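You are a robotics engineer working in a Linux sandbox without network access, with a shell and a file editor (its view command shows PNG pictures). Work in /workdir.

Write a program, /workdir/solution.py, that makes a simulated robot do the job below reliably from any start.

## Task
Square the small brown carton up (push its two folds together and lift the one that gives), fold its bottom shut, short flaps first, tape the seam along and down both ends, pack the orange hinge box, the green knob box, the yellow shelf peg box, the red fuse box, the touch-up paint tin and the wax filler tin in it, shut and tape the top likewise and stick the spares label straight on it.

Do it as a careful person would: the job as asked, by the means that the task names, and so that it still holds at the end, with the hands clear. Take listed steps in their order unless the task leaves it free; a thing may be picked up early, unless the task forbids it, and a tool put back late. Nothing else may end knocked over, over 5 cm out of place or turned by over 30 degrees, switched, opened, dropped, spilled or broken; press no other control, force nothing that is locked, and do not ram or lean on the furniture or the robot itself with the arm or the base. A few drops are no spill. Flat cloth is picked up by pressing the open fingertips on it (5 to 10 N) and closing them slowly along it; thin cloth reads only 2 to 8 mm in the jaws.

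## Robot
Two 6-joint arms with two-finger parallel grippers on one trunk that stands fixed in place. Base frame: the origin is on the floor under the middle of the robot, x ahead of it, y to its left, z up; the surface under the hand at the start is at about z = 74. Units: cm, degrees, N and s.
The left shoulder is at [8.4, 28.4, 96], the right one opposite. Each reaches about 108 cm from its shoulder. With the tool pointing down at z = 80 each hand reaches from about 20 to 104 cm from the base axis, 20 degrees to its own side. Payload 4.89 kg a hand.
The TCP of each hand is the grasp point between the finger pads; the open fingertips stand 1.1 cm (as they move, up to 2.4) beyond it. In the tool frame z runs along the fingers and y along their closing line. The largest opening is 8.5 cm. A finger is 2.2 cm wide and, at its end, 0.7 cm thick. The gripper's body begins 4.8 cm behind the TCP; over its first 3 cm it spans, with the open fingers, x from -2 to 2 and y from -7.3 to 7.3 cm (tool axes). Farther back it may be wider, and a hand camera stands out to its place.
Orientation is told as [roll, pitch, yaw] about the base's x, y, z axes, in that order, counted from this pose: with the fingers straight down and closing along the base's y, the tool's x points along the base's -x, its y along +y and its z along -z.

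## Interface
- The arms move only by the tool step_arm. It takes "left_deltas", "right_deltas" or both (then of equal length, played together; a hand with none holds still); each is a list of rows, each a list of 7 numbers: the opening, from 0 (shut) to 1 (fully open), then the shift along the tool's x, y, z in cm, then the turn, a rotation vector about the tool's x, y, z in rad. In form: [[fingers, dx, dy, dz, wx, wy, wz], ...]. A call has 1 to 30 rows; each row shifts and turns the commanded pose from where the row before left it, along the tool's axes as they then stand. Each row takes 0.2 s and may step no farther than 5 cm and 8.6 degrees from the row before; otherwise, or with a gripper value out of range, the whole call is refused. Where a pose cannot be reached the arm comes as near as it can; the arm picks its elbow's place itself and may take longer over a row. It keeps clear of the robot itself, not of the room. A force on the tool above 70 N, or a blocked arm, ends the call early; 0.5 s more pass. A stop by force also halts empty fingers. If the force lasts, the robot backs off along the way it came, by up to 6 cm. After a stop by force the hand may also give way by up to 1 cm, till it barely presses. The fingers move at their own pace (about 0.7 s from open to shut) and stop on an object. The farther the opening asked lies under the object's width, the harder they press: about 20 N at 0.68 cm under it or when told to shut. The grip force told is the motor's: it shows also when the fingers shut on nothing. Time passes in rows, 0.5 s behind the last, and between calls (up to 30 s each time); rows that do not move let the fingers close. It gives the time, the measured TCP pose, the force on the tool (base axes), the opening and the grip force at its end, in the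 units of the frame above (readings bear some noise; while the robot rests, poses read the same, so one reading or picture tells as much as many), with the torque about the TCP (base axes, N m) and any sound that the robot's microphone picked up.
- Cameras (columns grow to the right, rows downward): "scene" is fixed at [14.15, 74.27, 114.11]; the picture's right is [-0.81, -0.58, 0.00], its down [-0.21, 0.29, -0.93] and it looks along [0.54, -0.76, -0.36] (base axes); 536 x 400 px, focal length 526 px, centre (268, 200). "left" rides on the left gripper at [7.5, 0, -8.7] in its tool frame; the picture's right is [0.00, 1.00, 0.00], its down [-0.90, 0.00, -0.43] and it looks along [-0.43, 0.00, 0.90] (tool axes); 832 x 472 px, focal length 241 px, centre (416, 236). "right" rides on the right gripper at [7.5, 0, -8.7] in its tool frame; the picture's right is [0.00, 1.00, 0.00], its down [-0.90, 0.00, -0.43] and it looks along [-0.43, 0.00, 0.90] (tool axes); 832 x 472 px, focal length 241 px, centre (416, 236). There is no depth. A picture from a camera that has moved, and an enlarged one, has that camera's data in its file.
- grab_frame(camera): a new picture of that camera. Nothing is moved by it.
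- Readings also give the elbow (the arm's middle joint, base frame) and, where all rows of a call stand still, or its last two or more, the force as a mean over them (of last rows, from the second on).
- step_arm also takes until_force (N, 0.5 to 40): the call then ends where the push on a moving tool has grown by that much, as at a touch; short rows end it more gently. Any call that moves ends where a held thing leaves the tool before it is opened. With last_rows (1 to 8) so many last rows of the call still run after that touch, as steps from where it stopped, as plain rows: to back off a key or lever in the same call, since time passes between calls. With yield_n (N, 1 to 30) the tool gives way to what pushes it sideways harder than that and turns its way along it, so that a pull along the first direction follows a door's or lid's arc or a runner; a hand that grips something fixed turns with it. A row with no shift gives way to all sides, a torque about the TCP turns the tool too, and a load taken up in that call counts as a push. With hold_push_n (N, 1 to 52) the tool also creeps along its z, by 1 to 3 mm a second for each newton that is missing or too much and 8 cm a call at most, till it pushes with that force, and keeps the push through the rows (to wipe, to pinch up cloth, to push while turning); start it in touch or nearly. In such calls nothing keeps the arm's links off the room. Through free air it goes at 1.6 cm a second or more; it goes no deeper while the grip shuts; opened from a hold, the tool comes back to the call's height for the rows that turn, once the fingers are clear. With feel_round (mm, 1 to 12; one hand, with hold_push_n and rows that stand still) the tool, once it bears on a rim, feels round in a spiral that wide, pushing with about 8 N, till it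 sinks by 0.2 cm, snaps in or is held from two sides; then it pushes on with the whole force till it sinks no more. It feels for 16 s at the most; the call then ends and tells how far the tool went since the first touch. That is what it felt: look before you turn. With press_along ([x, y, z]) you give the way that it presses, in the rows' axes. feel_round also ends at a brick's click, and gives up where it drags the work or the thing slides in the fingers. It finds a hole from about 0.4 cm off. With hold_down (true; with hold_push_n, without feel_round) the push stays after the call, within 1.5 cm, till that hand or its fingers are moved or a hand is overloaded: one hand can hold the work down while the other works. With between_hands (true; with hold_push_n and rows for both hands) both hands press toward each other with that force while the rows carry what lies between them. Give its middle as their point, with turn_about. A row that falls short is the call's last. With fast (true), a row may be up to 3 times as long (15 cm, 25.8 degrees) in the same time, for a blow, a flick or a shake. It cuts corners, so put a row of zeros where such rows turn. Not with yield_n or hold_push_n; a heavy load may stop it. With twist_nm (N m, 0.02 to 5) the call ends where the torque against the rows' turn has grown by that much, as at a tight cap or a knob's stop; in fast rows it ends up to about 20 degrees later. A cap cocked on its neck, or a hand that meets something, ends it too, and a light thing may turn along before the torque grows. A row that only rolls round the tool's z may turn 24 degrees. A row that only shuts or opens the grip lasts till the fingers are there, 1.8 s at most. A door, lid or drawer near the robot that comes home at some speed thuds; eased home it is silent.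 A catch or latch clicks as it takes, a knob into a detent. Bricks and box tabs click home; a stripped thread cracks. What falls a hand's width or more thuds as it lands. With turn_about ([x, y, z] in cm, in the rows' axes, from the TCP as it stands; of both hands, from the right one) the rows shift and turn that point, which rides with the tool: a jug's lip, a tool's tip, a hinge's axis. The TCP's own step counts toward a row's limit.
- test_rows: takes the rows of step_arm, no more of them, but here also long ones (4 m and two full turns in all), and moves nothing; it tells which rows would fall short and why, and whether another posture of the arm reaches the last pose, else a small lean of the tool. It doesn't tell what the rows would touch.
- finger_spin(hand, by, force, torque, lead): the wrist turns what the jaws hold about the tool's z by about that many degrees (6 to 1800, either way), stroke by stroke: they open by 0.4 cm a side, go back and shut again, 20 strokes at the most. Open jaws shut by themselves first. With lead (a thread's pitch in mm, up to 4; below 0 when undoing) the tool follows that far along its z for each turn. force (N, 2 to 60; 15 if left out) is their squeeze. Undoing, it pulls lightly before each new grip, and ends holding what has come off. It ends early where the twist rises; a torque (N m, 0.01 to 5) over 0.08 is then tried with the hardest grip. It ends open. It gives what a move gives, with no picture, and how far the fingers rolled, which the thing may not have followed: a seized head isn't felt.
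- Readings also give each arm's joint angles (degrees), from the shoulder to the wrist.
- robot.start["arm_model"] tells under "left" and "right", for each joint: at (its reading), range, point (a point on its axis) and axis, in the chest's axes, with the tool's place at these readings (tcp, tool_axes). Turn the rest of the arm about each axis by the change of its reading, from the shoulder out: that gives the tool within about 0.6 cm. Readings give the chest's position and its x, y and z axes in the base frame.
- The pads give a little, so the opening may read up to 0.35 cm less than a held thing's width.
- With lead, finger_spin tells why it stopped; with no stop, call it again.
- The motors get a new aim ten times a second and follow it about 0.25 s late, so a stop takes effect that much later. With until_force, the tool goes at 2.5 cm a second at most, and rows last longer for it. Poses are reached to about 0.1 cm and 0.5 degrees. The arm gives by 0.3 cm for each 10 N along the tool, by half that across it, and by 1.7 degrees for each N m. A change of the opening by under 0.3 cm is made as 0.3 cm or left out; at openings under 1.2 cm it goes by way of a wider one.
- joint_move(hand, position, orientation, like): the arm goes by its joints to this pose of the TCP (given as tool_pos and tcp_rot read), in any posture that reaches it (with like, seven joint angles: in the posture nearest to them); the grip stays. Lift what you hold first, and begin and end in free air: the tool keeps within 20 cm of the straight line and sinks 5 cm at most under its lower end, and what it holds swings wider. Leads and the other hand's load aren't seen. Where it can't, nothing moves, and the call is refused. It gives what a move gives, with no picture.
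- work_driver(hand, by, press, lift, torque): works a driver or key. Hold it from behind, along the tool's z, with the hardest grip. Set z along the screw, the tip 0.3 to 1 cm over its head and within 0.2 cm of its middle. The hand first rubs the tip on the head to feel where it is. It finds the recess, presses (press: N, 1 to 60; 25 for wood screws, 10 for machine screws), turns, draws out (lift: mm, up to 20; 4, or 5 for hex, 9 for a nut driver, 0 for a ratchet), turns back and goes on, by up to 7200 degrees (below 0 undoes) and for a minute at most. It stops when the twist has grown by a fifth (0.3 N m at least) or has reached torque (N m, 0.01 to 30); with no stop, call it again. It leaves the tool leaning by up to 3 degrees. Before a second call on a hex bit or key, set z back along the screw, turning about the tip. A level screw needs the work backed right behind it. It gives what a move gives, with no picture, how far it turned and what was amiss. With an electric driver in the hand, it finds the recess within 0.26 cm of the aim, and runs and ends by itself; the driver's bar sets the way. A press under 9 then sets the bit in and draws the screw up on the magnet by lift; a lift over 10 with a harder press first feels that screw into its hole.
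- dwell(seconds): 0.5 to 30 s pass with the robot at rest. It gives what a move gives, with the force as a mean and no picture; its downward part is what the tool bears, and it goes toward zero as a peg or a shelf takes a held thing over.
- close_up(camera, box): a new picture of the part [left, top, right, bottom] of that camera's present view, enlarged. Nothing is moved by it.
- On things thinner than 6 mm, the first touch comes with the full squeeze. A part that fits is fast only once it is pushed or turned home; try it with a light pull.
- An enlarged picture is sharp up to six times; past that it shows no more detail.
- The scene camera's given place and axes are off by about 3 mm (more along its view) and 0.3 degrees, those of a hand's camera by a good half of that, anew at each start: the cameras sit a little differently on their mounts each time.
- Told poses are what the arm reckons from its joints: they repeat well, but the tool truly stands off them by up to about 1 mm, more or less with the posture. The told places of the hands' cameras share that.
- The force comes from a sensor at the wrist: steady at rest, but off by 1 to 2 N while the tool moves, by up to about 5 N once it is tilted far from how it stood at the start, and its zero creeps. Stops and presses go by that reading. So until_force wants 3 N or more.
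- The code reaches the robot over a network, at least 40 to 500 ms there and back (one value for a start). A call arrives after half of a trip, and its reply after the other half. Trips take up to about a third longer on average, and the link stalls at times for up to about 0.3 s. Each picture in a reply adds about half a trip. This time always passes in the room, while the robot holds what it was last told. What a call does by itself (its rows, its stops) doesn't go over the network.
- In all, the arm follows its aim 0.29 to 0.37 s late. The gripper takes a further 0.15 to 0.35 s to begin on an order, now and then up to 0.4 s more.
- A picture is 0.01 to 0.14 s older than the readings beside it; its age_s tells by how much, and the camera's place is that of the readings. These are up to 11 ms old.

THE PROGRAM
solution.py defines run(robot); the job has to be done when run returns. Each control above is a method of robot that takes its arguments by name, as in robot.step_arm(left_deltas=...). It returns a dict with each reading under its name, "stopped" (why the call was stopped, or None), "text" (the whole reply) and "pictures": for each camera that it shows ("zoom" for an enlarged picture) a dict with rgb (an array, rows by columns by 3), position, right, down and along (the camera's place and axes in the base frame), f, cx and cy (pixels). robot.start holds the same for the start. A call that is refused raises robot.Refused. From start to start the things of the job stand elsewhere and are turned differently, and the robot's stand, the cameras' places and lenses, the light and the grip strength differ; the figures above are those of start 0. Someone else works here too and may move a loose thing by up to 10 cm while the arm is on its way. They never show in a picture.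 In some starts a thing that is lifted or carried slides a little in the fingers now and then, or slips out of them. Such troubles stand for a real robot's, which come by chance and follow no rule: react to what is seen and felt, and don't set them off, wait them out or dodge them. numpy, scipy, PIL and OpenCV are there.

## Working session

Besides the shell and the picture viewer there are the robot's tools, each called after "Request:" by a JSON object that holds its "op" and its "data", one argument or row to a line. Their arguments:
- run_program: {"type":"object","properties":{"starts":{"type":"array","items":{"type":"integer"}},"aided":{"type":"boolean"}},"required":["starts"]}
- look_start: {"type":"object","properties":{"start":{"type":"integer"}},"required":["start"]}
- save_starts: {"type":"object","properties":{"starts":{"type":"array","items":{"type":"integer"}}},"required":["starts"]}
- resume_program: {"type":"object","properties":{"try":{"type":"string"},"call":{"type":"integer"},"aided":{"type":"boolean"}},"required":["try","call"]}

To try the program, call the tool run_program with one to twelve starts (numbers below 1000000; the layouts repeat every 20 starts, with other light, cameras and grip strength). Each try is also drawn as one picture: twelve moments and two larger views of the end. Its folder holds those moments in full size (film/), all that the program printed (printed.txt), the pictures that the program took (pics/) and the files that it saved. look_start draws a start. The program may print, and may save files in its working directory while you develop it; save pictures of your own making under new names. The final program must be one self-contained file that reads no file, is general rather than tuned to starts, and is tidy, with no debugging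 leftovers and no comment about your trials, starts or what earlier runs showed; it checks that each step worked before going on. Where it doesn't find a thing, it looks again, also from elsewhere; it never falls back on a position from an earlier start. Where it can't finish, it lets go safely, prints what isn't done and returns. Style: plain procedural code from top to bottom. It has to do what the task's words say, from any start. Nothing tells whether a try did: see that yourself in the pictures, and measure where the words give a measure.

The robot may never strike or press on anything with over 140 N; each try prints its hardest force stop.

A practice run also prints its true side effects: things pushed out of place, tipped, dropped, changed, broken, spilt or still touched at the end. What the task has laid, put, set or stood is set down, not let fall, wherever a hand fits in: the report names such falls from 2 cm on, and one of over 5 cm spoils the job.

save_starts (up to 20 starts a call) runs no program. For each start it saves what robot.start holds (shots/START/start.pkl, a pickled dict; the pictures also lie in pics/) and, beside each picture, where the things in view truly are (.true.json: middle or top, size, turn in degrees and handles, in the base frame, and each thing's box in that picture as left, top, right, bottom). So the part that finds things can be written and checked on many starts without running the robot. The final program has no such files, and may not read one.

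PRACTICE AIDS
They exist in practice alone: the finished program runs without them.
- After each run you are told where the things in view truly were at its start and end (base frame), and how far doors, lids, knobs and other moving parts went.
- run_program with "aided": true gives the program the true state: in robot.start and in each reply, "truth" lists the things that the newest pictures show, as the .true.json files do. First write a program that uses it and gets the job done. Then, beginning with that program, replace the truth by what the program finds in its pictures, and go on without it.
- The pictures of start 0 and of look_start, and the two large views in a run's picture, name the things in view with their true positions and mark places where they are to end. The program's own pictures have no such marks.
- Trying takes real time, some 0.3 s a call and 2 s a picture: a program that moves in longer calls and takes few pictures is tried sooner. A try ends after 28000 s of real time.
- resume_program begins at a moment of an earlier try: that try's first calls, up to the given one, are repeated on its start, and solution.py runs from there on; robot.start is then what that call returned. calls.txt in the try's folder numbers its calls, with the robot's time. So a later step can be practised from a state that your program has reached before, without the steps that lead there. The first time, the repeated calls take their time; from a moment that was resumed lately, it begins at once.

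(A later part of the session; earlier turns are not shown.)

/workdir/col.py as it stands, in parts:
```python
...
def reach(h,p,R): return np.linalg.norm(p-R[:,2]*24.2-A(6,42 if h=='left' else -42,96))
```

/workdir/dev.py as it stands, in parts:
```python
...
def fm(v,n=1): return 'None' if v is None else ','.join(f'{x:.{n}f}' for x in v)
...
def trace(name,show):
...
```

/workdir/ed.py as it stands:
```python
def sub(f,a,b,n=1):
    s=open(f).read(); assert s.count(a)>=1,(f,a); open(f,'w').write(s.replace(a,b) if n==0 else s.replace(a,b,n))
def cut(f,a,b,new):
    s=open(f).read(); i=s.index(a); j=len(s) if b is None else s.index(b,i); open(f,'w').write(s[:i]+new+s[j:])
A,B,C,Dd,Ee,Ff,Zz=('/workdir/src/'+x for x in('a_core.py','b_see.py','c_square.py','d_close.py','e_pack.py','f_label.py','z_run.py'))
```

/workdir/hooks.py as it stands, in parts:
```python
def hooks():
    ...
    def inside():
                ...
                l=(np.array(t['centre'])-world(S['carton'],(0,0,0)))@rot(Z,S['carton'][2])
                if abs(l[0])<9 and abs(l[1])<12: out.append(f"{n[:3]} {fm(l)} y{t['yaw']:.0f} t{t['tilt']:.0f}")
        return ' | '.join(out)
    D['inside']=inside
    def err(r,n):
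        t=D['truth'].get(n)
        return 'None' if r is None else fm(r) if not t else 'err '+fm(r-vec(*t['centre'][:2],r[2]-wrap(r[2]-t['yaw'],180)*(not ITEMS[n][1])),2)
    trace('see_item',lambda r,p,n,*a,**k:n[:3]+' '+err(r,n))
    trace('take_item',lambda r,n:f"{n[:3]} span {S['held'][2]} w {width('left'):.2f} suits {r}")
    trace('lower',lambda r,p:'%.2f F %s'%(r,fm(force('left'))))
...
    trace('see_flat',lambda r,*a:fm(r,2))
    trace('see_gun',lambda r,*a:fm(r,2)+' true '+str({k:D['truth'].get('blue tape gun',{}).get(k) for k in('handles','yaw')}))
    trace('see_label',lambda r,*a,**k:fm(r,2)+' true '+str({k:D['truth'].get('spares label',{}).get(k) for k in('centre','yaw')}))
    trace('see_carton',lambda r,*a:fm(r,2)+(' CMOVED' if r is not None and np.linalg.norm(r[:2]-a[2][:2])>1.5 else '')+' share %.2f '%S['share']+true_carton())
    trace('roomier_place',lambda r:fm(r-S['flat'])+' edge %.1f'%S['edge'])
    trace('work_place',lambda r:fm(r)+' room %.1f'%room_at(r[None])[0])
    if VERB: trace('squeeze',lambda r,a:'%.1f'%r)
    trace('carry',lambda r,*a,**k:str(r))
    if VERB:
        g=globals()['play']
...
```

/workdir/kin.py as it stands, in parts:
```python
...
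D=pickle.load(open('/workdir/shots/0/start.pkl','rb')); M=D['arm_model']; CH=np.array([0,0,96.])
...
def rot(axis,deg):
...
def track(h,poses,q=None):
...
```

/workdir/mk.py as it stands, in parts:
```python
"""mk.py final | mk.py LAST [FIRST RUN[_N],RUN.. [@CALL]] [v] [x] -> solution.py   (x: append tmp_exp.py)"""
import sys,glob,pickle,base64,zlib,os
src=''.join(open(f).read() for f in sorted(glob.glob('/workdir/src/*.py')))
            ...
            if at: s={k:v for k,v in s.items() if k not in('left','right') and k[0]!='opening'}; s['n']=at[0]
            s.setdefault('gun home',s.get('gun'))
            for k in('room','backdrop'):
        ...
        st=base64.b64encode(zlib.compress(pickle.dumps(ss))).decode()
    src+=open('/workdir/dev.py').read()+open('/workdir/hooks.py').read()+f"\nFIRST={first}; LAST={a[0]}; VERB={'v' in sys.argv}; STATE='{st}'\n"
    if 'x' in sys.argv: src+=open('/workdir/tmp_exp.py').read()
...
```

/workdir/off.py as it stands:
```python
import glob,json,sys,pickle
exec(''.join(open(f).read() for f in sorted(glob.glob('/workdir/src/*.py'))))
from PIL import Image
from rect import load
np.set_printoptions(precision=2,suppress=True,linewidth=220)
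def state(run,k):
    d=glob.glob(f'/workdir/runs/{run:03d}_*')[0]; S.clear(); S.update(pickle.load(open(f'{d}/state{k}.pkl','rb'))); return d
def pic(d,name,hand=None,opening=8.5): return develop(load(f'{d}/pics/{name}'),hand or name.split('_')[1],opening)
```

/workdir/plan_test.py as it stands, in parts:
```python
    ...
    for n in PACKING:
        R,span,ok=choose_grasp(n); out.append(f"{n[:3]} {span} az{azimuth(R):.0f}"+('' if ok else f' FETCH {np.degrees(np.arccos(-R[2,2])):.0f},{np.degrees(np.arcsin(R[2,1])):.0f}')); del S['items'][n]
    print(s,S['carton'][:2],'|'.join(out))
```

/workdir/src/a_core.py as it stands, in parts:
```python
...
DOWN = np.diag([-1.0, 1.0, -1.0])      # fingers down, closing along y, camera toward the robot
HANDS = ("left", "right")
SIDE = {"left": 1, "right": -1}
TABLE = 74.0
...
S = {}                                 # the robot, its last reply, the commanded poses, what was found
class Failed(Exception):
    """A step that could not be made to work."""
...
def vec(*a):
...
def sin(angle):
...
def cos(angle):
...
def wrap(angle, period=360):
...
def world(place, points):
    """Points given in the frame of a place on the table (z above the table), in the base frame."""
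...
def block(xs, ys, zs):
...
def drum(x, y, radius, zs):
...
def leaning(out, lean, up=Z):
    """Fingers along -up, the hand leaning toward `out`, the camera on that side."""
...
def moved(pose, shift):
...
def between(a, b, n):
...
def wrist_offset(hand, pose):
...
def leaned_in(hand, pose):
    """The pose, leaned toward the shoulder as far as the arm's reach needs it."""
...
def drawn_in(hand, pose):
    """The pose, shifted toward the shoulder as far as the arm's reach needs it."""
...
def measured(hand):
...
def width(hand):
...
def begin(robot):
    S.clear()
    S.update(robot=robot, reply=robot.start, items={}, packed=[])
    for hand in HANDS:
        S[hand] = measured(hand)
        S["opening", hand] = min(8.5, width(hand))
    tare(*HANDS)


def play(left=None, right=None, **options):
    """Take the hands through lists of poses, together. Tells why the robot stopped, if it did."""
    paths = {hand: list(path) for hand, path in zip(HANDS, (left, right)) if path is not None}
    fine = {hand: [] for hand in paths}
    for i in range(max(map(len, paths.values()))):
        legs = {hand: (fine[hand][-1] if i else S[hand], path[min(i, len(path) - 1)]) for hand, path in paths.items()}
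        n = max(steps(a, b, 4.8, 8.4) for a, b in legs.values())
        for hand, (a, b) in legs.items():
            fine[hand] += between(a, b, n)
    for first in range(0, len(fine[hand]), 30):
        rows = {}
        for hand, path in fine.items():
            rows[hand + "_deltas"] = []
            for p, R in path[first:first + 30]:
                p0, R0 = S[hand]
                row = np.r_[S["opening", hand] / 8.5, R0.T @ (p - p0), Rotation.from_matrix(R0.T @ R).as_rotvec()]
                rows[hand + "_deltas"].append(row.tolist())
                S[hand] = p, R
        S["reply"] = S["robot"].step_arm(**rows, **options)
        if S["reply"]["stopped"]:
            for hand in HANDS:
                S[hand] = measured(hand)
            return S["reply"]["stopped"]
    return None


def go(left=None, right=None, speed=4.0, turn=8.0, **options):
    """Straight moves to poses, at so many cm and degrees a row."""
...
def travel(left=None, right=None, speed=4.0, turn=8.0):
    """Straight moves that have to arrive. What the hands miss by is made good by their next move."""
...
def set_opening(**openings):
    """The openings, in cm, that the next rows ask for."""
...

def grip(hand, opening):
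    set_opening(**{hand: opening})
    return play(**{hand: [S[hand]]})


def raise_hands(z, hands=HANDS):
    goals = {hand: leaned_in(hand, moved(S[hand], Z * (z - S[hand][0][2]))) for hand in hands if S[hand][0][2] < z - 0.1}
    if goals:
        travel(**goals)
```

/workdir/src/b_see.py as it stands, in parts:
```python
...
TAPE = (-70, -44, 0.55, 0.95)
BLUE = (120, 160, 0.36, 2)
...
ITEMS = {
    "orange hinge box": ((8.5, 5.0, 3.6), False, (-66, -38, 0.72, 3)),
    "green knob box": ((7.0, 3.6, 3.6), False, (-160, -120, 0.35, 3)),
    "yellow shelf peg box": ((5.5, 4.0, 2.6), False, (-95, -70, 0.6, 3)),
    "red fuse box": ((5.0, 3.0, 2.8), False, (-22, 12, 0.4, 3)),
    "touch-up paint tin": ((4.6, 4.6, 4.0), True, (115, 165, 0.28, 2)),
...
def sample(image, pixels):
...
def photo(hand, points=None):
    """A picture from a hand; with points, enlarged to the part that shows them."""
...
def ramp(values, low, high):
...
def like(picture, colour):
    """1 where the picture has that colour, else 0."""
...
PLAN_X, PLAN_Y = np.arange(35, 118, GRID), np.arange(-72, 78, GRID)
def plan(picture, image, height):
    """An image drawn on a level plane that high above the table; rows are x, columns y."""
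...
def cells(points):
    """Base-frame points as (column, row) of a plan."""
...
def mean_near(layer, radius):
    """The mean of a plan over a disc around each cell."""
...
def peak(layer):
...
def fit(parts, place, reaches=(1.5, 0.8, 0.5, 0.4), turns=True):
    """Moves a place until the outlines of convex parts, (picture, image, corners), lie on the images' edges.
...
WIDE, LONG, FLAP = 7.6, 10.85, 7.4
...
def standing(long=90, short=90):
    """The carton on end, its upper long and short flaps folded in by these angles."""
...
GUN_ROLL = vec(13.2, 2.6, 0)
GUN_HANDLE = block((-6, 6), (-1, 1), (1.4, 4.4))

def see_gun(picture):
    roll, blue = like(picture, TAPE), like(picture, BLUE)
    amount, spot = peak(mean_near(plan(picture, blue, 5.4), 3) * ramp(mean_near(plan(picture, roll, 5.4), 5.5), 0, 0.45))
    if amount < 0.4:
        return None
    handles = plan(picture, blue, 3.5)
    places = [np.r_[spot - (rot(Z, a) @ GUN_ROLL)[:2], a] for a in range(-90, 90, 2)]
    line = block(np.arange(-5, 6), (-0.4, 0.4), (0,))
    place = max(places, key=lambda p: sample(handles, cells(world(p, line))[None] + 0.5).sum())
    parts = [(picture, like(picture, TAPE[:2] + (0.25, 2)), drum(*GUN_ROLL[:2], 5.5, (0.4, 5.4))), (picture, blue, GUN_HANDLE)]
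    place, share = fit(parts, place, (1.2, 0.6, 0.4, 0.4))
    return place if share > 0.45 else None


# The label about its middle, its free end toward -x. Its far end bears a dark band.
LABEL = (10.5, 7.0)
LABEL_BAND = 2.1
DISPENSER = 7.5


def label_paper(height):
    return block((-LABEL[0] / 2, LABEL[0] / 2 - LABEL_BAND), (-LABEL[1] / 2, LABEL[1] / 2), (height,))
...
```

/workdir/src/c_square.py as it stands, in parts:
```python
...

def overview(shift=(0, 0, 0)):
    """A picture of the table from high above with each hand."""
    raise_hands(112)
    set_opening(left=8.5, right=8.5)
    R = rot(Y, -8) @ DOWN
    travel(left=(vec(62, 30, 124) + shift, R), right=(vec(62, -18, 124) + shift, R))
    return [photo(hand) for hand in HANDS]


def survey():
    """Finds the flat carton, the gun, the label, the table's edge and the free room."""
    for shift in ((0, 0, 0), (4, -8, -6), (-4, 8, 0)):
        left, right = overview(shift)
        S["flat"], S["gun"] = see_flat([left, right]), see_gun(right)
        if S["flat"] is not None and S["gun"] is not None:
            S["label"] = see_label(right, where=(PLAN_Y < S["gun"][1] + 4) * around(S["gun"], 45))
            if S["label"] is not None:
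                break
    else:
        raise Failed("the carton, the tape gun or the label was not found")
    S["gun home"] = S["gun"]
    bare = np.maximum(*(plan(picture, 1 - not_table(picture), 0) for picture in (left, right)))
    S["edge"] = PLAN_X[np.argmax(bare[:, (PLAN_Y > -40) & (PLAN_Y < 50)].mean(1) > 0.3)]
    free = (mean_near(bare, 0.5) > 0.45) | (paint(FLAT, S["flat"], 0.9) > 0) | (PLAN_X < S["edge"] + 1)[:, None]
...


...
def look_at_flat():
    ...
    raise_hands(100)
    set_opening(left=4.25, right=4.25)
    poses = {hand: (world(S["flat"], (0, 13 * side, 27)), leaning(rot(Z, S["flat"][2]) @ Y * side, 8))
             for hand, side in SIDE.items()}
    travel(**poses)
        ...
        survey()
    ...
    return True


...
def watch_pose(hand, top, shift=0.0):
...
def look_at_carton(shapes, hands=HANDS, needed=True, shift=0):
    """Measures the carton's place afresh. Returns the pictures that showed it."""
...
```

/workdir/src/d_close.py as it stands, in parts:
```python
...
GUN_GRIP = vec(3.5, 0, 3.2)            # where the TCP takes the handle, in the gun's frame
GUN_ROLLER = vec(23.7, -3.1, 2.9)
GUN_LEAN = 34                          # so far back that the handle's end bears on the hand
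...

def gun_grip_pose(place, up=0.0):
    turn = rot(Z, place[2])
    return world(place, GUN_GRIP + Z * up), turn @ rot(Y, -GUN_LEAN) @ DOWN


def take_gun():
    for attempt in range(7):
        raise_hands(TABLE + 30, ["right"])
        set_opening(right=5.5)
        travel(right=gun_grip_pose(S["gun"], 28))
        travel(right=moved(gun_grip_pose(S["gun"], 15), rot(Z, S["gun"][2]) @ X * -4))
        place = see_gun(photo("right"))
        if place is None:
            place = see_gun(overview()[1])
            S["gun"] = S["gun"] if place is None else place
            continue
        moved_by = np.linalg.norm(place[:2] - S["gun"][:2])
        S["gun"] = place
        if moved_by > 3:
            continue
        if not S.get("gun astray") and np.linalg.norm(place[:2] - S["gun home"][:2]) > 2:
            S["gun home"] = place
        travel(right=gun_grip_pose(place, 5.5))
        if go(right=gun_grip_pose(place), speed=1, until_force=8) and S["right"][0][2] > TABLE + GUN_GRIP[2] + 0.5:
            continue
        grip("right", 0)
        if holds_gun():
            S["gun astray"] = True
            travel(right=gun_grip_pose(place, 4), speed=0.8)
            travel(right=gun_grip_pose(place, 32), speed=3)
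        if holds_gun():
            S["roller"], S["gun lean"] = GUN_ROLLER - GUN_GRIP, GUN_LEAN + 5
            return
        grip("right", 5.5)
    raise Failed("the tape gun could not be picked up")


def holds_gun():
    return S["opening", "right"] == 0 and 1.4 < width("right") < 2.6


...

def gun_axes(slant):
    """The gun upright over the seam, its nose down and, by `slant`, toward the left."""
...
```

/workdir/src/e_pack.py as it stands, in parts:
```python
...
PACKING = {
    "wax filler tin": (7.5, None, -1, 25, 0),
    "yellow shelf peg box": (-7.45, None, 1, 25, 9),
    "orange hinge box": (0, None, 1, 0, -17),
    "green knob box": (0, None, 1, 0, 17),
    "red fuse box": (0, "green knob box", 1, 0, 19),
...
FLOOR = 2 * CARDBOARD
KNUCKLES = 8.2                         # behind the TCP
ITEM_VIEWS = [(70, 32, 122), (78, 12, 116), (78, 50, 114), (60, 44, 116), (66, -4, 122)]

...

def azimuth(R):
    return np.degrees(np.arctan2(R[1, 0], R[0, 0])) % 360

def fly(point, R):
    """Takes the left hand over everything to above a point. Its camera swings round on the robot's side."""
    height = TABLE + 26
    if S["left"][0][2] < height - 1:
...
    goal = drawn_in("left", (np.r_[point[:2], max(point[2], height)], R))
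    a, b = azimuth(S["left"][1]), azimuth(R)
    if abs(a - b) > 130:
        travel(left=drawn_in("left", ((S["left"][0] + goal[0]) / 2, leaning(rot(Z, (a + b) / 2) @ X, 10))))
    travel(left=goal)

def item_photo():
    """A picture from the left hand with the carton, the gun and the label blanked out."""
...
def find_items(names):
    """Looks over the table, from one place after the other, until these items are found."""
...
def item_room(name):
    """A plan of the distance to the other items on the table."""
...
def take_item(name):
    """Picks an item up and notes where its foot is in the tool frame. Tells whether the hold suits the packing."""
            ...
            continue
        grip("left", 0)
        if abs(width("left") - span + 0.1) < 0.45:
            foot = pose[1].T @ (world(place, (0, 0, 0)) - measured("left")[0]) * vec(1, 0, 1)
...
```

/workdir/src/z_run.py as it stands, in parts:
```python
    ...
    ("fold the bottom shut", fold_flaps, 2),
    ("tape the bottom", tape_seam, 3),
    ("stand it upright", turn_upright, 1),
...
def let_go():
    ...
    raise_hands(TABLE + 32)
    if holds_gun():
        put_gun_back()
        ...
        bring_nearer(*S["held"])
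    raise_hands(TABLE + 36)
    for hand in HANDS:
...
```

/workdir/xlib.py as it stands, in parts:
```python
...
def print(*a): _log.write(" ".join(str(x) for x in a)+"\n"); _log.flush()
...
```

```bash
cd /workdir
python3 - <<'E'
from ed import *
sub(A,'''        if S["reply"]["stopped"]:
            for hand in HANDS:
                S[hand] = measured(hand)
            return S["reply"]["stopped"]
    return None
''','''        for hand in HANDS:
            if S["load", hand] and width(hand) < S["load", hand]["least"]:
                lost, S["load", hand] = S["load", hand], None
                S["lost at", lost["name"]] = measured(hand)[0]
                raise Failed(f"the {lost['name']} slipped out of the fingers")
        if S["reply"]["stopped"]:
            for hand in HANDS:
                S[hand] = measured(hand)
            return S["reply"]["stopped"]
    return None
''')
sub(A,'''        S["opening", hand] = min(8.5, width(hand))
''','''        S["opening", hand], S["load", hand] = min(8.5, width(hand)), None
''')
sub(A,'''def grip(hand, opening):
    set_opening(**{hand: opening})
    return play(**{hand: [S[hand]]})
''','''def grip(hand, opening):
    S["load", hand] = None
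    set_opening(**{hand: opening})
    play(**{hand: [S[hand]]})


def grasp(hand, name, least, most):
    """Shuts the fingers on a thing of about that width. From then on, every move checks that it is still there."""
    opening = S["opening", hand]
    grip(hand, 0)
    if least < width(hand) < most:
        S["load", hand] = dict(name=name, least=least - 0.3)
        return True
    grip(hand, opening)
    return False


def wrist_roll(hand, pose):
    """About how far the last joint is turned from its middle, where the camera faces the robot."""
    offset = wrist_offset(hand, pose)
    arm = np.degrees(np.arctan2(offset[1], offset[0]) + SIDE[hand] * np.arcsin(13.3 / np.hypot(*offset[:2])))
    return wrap(np.degrees(np.arctan2(pose[1][1, 1], pose[1][0, 1])) - 90 - arm)


def swivel(hand, goal):
    """A move in which the hand turns about the vertical the way that its last joint allows."""
    first, last = wrist_roll(hand, S[hand]), wrist_roll(hand, goal)
    if abs(last - first) > 110:
        half = (last - first) / 2
        middle = between((S[hand][0], rot(Z, half) @ S[hand][1]), (goal[0], rot(Z, -half) @ goal[1]), 2)[0]
        travel(**{hand: drawn_in(hand, middle)})
    travel(**{hand: goal})
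''')
# vision of the gun
cut(B,'def see_gun','# The label about','''def see_gun(picture):
    """The gun's place and, fourth, 1 if it lies on its usual side or -1 if on the other."""
    roll, blue = like(picture, TAPE), like(picture, BLUE)
    amount, spot = peak(mean_near(plan(picture, blue, 5.4), 3) * ramp(mean_near(plan(picture, roll, 5.4), 5.5), 0, 0.45))
    if amount < 0.4:
        return None
    handles, line = plan(picture, blue, 3.5), block(np.arange(-5, 6), (-0.4, 0.4), (0,))
    found = []
    for face in (1, -1):
        hub = GUN_ROLL * vec(1, face, 1)
        places = [np.r_[spot - (rot(Z, a) @ hub)[:2], a] for a in range(-180, 180, 2)]
        place = max(places, key=lambda p: sample(handles, cells(world(p, line))[None] + 0.5).sum())
        parts = [(picture, like(picture, TAPE[:2] + (0.25, 2)), drum(*hub[:2], 5.5, (0.4, 5.4))), (picture, blue, GUN_HANDLE)]
        place = fit(parts, place, (1.2, 0.6, 0.4, 0.4))[0]
        found.append((sum(fit([part], place, (0.4,))[1] for part in parts) / 2 + 0.03 * face, np.r_[place, face]))
    share, place = max(found, key=lambda candidate: candidate[0])
    S["share"] = [c[0] for c in found]
    return place if share > 0.45 else None


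''')
cut(Dd,'def gun_grip_pose','def gun_axes','''def gun_grip_pose(place, up=0.0):
    return world(place, GUN_GRIP + Z * up), rot(Z, place[2]) @ rot(Y, -GUN_LEAN) @ DOWN


def look_at_gun():
    """Measures the gun's place afresh. Tells whether it lies where it was thought to."""
    raise_hands(TABLE + 30, ["right"])
    set_opening(right=5.5)
    if abs(S["gun"][2]) < 45:
        swivel("right", gun_grip_pose(S["gun"], 28))
        travel(right=moved(gun_grip_pose(S["gun"], 15), rot(Z, S["gun"][2]) @ X * -4))
    else:
        swivel("right", drawn_in("right", (world(S["gun"], (6, 0, 32)), DOWN)))
    place = see_gun(photo("right"))
    for shift in OVERVIEWS:
        if place is None:
            place = see_gun(overview(shift)[1])
    if place is None:
        raise Failed("the tape gun was not found")
    moved_by = np.linalg.norm(place[:2] - S["gun"][:2]) + 0.15 * abs(wrap(place[2] - S["gun"][2]))
    S["gun"] = place
    return moved_by < 3


def grasp_gun(pose):
    travel(right=moved(pose, Z * 5.5))
    if go(right=pose, speed=1, until_force=8) and S["right"][0][2] > pose[0][2] + 0.5:
        return False
    return grasp("right", "tape gun", 1.5, 2.7)


def lay_gun_right():
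    """Takes a fallen gun by the end of its handle, lets it pivot till it hangs, and lays it down as it lay at first."""
    place, home, end, length = S["gun"], S["gun home"], vec(-3, 0, 3.1), 28.2
    pose = leaned_in("right", (world(place, end), gun_grip_pose(place)[1] @ rot(Z, 90 - 90 * place[3])))
    roll = wrist_roll("right", pose)
    pose = pose[0], rot(Z, np.clip(roll, -166, 166) - roll) @ pose[1]
    raise_hands(TABLE + 32, ["right"])
    swivel("right", drawn_in("right", moved(pose, Z * 28)))
    if not grasp_gun(pose):
        return
    nose = rot(Z, place[2]) @ X
    play(right=[drawn_in("right", moved(pose, length * (Z * sin(a) + nose * 0.5 * (1 - cos(a))))) for a in range(3, 91, 3)])
    travel(right=drawn_in("right", moved(S["right"], Z * 9)), speed=2)
    nose, R = rot(Z, home[2]) @ X, rot(Z, home[2]) @ rot(Y, -42) @ DOWN
    arc = [drawn_in("right", (world(home, end + Z * (length - 2.6) * sin(a)) + nose * length * (1 - cos(a)), R))
           for a in range(90, -1, -3)]
    swivel("right", drawn_in("right", moved(arc[0], Z * 9)))
    travel(right=arc[0], speed=1.5)
    if not play(right=arc[1:-1], until_force=25):
        go(right=moved(arc[-1], -Z * 0.4), speed=0.3, until_force=5)
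    grip("right", 5.5)
    S["gun"] = home


def take_gun():
    for attempt in range(8):
        if not look_at_gun():
            continue
        place = S["gun"]
        if ("lost at", "tape gun") not in S and np.linalg.norm(place[:2] - S["gun home"][:2]) > 2:
            S["gun home"] = place
        if place[3] < 0 or abs(place[2]) > 60:
            lay_gun_right()
        elif grasp_gun(gun_grip_pose(place)):
            travel(right=gun_grip_pose(place, 4), speed=0.8)
            travel(right=gun_grip_pose(place, 32), speed=3)
            S["roller"], S["gun lean"] = GUN_ROLLER - GUN_GRIP, GUN_LEAN + 5
            return
    raise Failed("the tape gun could not be picked up")


def put_gun_back():
    S["gun"] = S["gun home"]
    travel(right=gun_grip_pose(S["gun"], 32), speed=3, turn=6)
    travel(right=gun_grip_pose(S["gun"], 9), speed=3)
    if not go(right=gun_grip_pose(S["gun"], 1.5), speed=1.5, until_force=14):
        go(right=gun_grip_pose(S["gun"], -0.6), speed=0.3, until_force=5)
    grip("right", 5.5)
    S.pop(("lost at", "tape gun"), None)
    travel(right=gun_grip_pose(S["gun"], 28))


''')
sub(C,'''def overview(shift=(0, 0, 0)):''','''OVERVIEWS = ((0, 0, 0), (4, -12, -6), (-8, 8, 0))


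def overview(shift):''')
sub(C,'''    for shift in ((0, 0, 0), (4, -8, -6), (-4, 8, 0)):''','''    for shift in OVERVIEWS:''')
sub(C,'''    travel(left=(vec(62, 30, 124) + shift, R), right=(vec(62, -18, 124) + shift, R))
''','''    goals = {"left": (vec(62, 30, 124) + shift, R), "right": (vec(62, -18, 124) + shift, R)}
    travel(**goals)
''')
sub(C,'''    goals = {"left": (vec(62, 30, 124) + shift, R), "right": (vec(62, -18, 124) + shift, R)}
    travel(**goals)
''','''    travel(left=(vec(62, 30, 124) + shift, R), right=(vec(62, -18, 124) + shift, R))
''')
sub(C,'''    poses = {hand: (world(S["flat"], (0, 13 * side, 27)), leaning(rot(Z, S["flat"][2]) @ Y * side, 8))
''','''    poses = {hand: leaned_in(hand, (world(S["flat"], (0, 13 * side, 27)), leaning(rot(Z, S["flat"][2]) @ Y * side, 8)))
''')
# packing
sub(Ee,'[(70, 32, 122), (78, 12, 116), (78, 50, 114), (60, 44, 116), (66, -4, 122)]','[(70, 32, 122), (56, 42, 118), (78, 12, 116), (78, 50, 114), (66, -4, 122)]')
cut(Ee,'def azimuth','def item_photo','''def fly(point, R):
    """Takes the left hand over everything to above a point."""
    height = TABLE + 24
    if S["left"][0][2] < height - 0.3:
        travel(left=drawn_in("left", (np.r_[S["left"][0][:2], height], S["left"][1])), speed=3)
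    swivel("left", drawn_in("left", (np.r_[point[:2], max(point[2], height)], R)))


''')
cut(Ee,'        grip("left", 0)\n        if abs(width',None,'''        if grasp("left", name, span - 0.5, span + (0.4 if suits else 1.3)):
            del S["items"][name]
            S["load", "left"].update(span=span, foot=pose[1].T @ (world(place, (0, 0, 0)) - measured("left")[0]) * vec(1, 0, 1))
            travel(left=drawn_in("left", moved(pose, Z * 6)), speed=1.5)
            return suits
    raise Failed(f"the {name} could not be picked up")


def lower(pose, by_way_of=()):
    """Lowers the held item until it is borne. Tells how far above that pose this was."""
    if not play(left=[*by_way_of, moved(pose, Z * 1.5)], until_force=7):
        go(left=moved(pose, -Z * 0.8), speed=0.2, until_force=3.5)
    return S["left"][0][2] - pose[0][2]


def bring_nearer():
    """Sets the held item down at a roomy place in easy reach."""
    name, foot, span = (S["load", "left"][key] for key in ("name", "foot", "span"))
    x, y = np.meshgrid(PLAN_X, PLAN_Y, indexing="ij")
    score = (np.minimum(item_room(name), 10) + 0.5 * np.minimum(S["backdrop"], 12) - 0.05 * np.hypot(x - S["edge"] - 18, y - 35)
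             - 2 * np.maximum(S["carton"][1] + 23 - y, 0) - 2 * np.maximum(S["edge"] + 7 - x, 0) - 2 * np.maximum(x - 88, 0))
    spot, roll = peak(score)[1], wrist_roll("left", S["left"])
    R = rot(Z, np.clip(roll, -80, 80) - roll) @ S["left"][1]
    pose = np.r_[spot, TABLE] - R @ foot, R
    fly(*pose)
    travel(left=moved(pose, Z * 6))
    lower(pose)
    grip("left", span + 2)
    S["items"][name] = np.r_[spot, np.degrees(np.arctan2(R[1, 1], R[0, 1])) + 90 + 90 * (span != ITEMS[name][0][1])]


def put_in():
    """Carries the held item over the flaps, upright, and sets it down in the carton."""
    name, foot, span = (S["load", "left"][key] for key in ("name", "foot", "span"))
    along, base, side, lean, tilt = PACKING[name]
    height = FLOOR + (ITEMS[base][0][2] if base else 0) + span / 2 * sin(abs(tilt))
    upright = leaning(Y * side, lean)
    R = rot(Y, -tilt) @ upright
    tcp = vec(KNUCKLES * sin(tilt), along, height) - R @ foot * vec(0, 1, 1)
    for attempt, nudge in enumerate((0, 0.5, -0.5, 0)):
        look_at_carton([standing(0, 0)], ["right"], shift=8)
        turn = rot(Z, S["carton"][2])
        pose = world(S["carton"], tcp + Y * nudge), turn @ R
        fly(pose[0], turn @ upright)
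        early = lower(pose, [moved(pose, Z * (14 - height))])
        if early < (1.2 if attempt < 3 else 3.2):
            grip("left", span + 0.7)
            travel(left=moved(S["left"], -pose[1][:, 2] * 0.8 + Z * 1.5), speed=1)
            travel(left=moved(pose, Z * (TABLE + 24 - pose[0][2])), speed=2.5)
            return
        fly(pose[0] + Y * 20, turn @ upright)
    raise Failed(f"the {name} would not go into the carton")


def fell_in(name):
    """Whether an item that is nowhere on the table left the fingers over the open carton."""
    if name in S["items"] or ("lost at", name) not in S:
        return False
    return (np.abs((S["lost at", name] - world(S["carton"], (0, 0, 0))) @ rot(Z, S["carton"][2]))[:2] < (WIDE, LONG)).all()


def pack():
    look_at_carton([standing(0, 0)])
    travel(right=watch_pose("right", 18, 8))
    find_items([name for name in PACKING if name not in S["packed"]])
    for name in PACKING:
        if name not in S["packed"] and not fell_in(name):
            for attempt in range(4):
                if take_item(name):
                    break
                bring_nearer()
            else:
                raise Failed(f"there was no room to take the {name}")
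            put_in()
        S["packed"].add(name)
''')
sub(A,'packed=[]','packed=set()')
cut(Zz,'    if holds_gun():','    raise_hands(TABLE + 36)','''    if S["load", "right"]:
        put_gun_back()
    if S["load", "left"]:
        bring_nearer()
''')
sub(Zz,'tape_seam, 3','tape_seam, 5',0); sub(Zz,'pack, 3','pack, 10')
sub('hooks.py',"""span {S['held'][2]} w""","""span {S['load','left']['span']} w""")
sub('hooks.py','''trace('lower',lambda r,p:''','''trace('lower',lambda r,*p:''')
sub('hooks.py','''trace('put_in',lambda r,n,*a:f"{n[:3]} {r}"+(str(photo('left') and inside()) if n[:3]=='tou' or VERB else ''))''','''trace('put_in',lambda r:(str(photo('left') and inside()) if len(S['packed'])==5 or VERB else ''))''')
sub('hooks.py','''trace('see_gun',lambda r,*a:fm(r,2)+' true '+str({k:D['truth'].get('blue tape gun',{}).get(k) for k in('handles','yaw')}))''','''trace('see_gun',lambda r,*a:fm(r,1)+f" sh {S.get('share') if np.ndim(S.get('share'))==0 else fm(S['share'],2)}"+' true '+' '.join(str(D['truth'].get('blue tape gun',{}).get(k)) for k in('handles','yaw','tilt')))''')
sub('plan_test.py','az{azimuth(R):.0f}','') 
sub('mk.py',"s.setdefault('gun home',s.get('gun'))","s['packed']=set(s.get('packed',()))\n            if 'gun' in s: s['gun']=np.r_[s['gun'],1][:4]; s['gun home']=np.r_[s.get('gun home',s['gun']),1][:4]")
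sub('mk.py','import sys,','import numpy as np,sys,')
E
grep -n "azimuth\|holds" src/*.py; python3 - <<'E'
from off import *
import kin
for h,sg in (('left',1),('right',-1)):
  for p,R in [(vec(70,-30*-sg,90),rot(Z,60)@DOWN),(vec(85,5,80),rot(Z,-100)@rot(Y,-34)@DOWN),(vec(60,35*sg,80),rot(Z,140)@rot(Y,34)@DOWN),(vec(60,35*sg,80),rot(Z,-150)@rot(Y,34)@DOWN)]:
    q=kin.track(h,[(p,rot(Z,wrap(np.degrees(np.arctan2(R[1,1],R[0,1]))-90)/2)@DOWN),(p,R)])[-1]; print(h,round(wrist_roll(h,(p,R))),q[0][-1].round(),round(q[1],1))
E
```

```text
left 58 59.0 0.0
left -93 -93.0 0.0
left 118 125.0 0.0
left -150 -154.0 0.0
right 62 -61.0 0.0
right -129 132.0 8.7
right 137 -142.0 0.0
right -130 137.0 0.0
```

```bash
cd /workdir && ls && wc -l src/*.py && cat mk.py
```

```text
col.py
d1.py
dbg.py
dev.py
e1.py
e10.py
e11.py
e12.py
e13.py
e14.py
e2.py
e3.py
e4.py
e5.py
e6.py
e7.py
e8.py
e9.py
ed.py
glib.py
hooks.py
kin.py
last.sh
logs.sh
mk.py
mk.sh
mont.py
off.py
pics
plan_test.py
reach.py
reach2.py
rect.py
runs
shots
solution.py
sq.py
src
start0
sumlog.sh
summ.py
tmp_exp.py
tops.py
truth.py
v
vd.py
vt.py
xlib.py
  234 src/a_core.py
  311 src/b_see.py
  286 src/c_square.py
  316 src/d_close.py
  224 src/e_pack.py
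  117 src/f_label.py
   55 src/z_run.py
 1543 total
"""mk.py final | mk.py LAST [FIRST RUN[_N],RUN.. [@CALL]] [v] [x] -> solution.py   (x: append tmp_exp.py)"""
import numpy as np,sys,glob,pickle,base64,zlib,os
src=''.join(open(f).read() for f in sorted(glob.glob('/workdir/src/*.py')))
a=[x for x in sys.argv[1:] if x not in('v','x') and x[0]!='@']; at=[int(x[1:]) for x in sys.argv if x[0]=='@']
if a[0]!='final':
    st=''; first=0
    if len(a)>1:
        first=int(a[1]); ss=[]
        for r in a[2].split(','):
          r=r.split('_')
          for d in glob.glob(f'/workdir/runs/{int(r[0]):03d}_start'+(r[1] if r[1:] else '*')):
            if not os.path.exists(f'{d}/state{first}.pkl'): continue
            s=pickle.load(open(f'{d}/state{first}.pkl','rb'))
            if at: s={k:v for k,v in s.items() if k not in('left','right') and k[0]!='opening'}; s['n']=at[0]
            s['packed']=set(s.get('packed',()))
            if 'gun' in s: s['gun']=np.r_[s['gun'],1][:4]; s['gun home']=np.r_[s.get('gun home',s['gun']),1][:4]
            for k in('room','backdrop'):
                if k in s: s[k]=(s[k]*4).round()/4
            ss.append(s); print('resume',d[9:],'call',s['n'])
        st=base64.b64encode(zlib.compress(pickle.dumps(ss))).decode()
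    src+=open('/workdir/dev.py').read()+open('/workdir/hooks.py').read()+f"\nFIRST={first}; LAST={a[0]}; VERB={'v' in sys.argv}; STATE='{st}'\n"
    if 'x' in sys.argv: src+=open('/workdir/tmp_exp.py').read()
open('/workdir/solution.py','w').write(src); compile(src,'s','exec')
```

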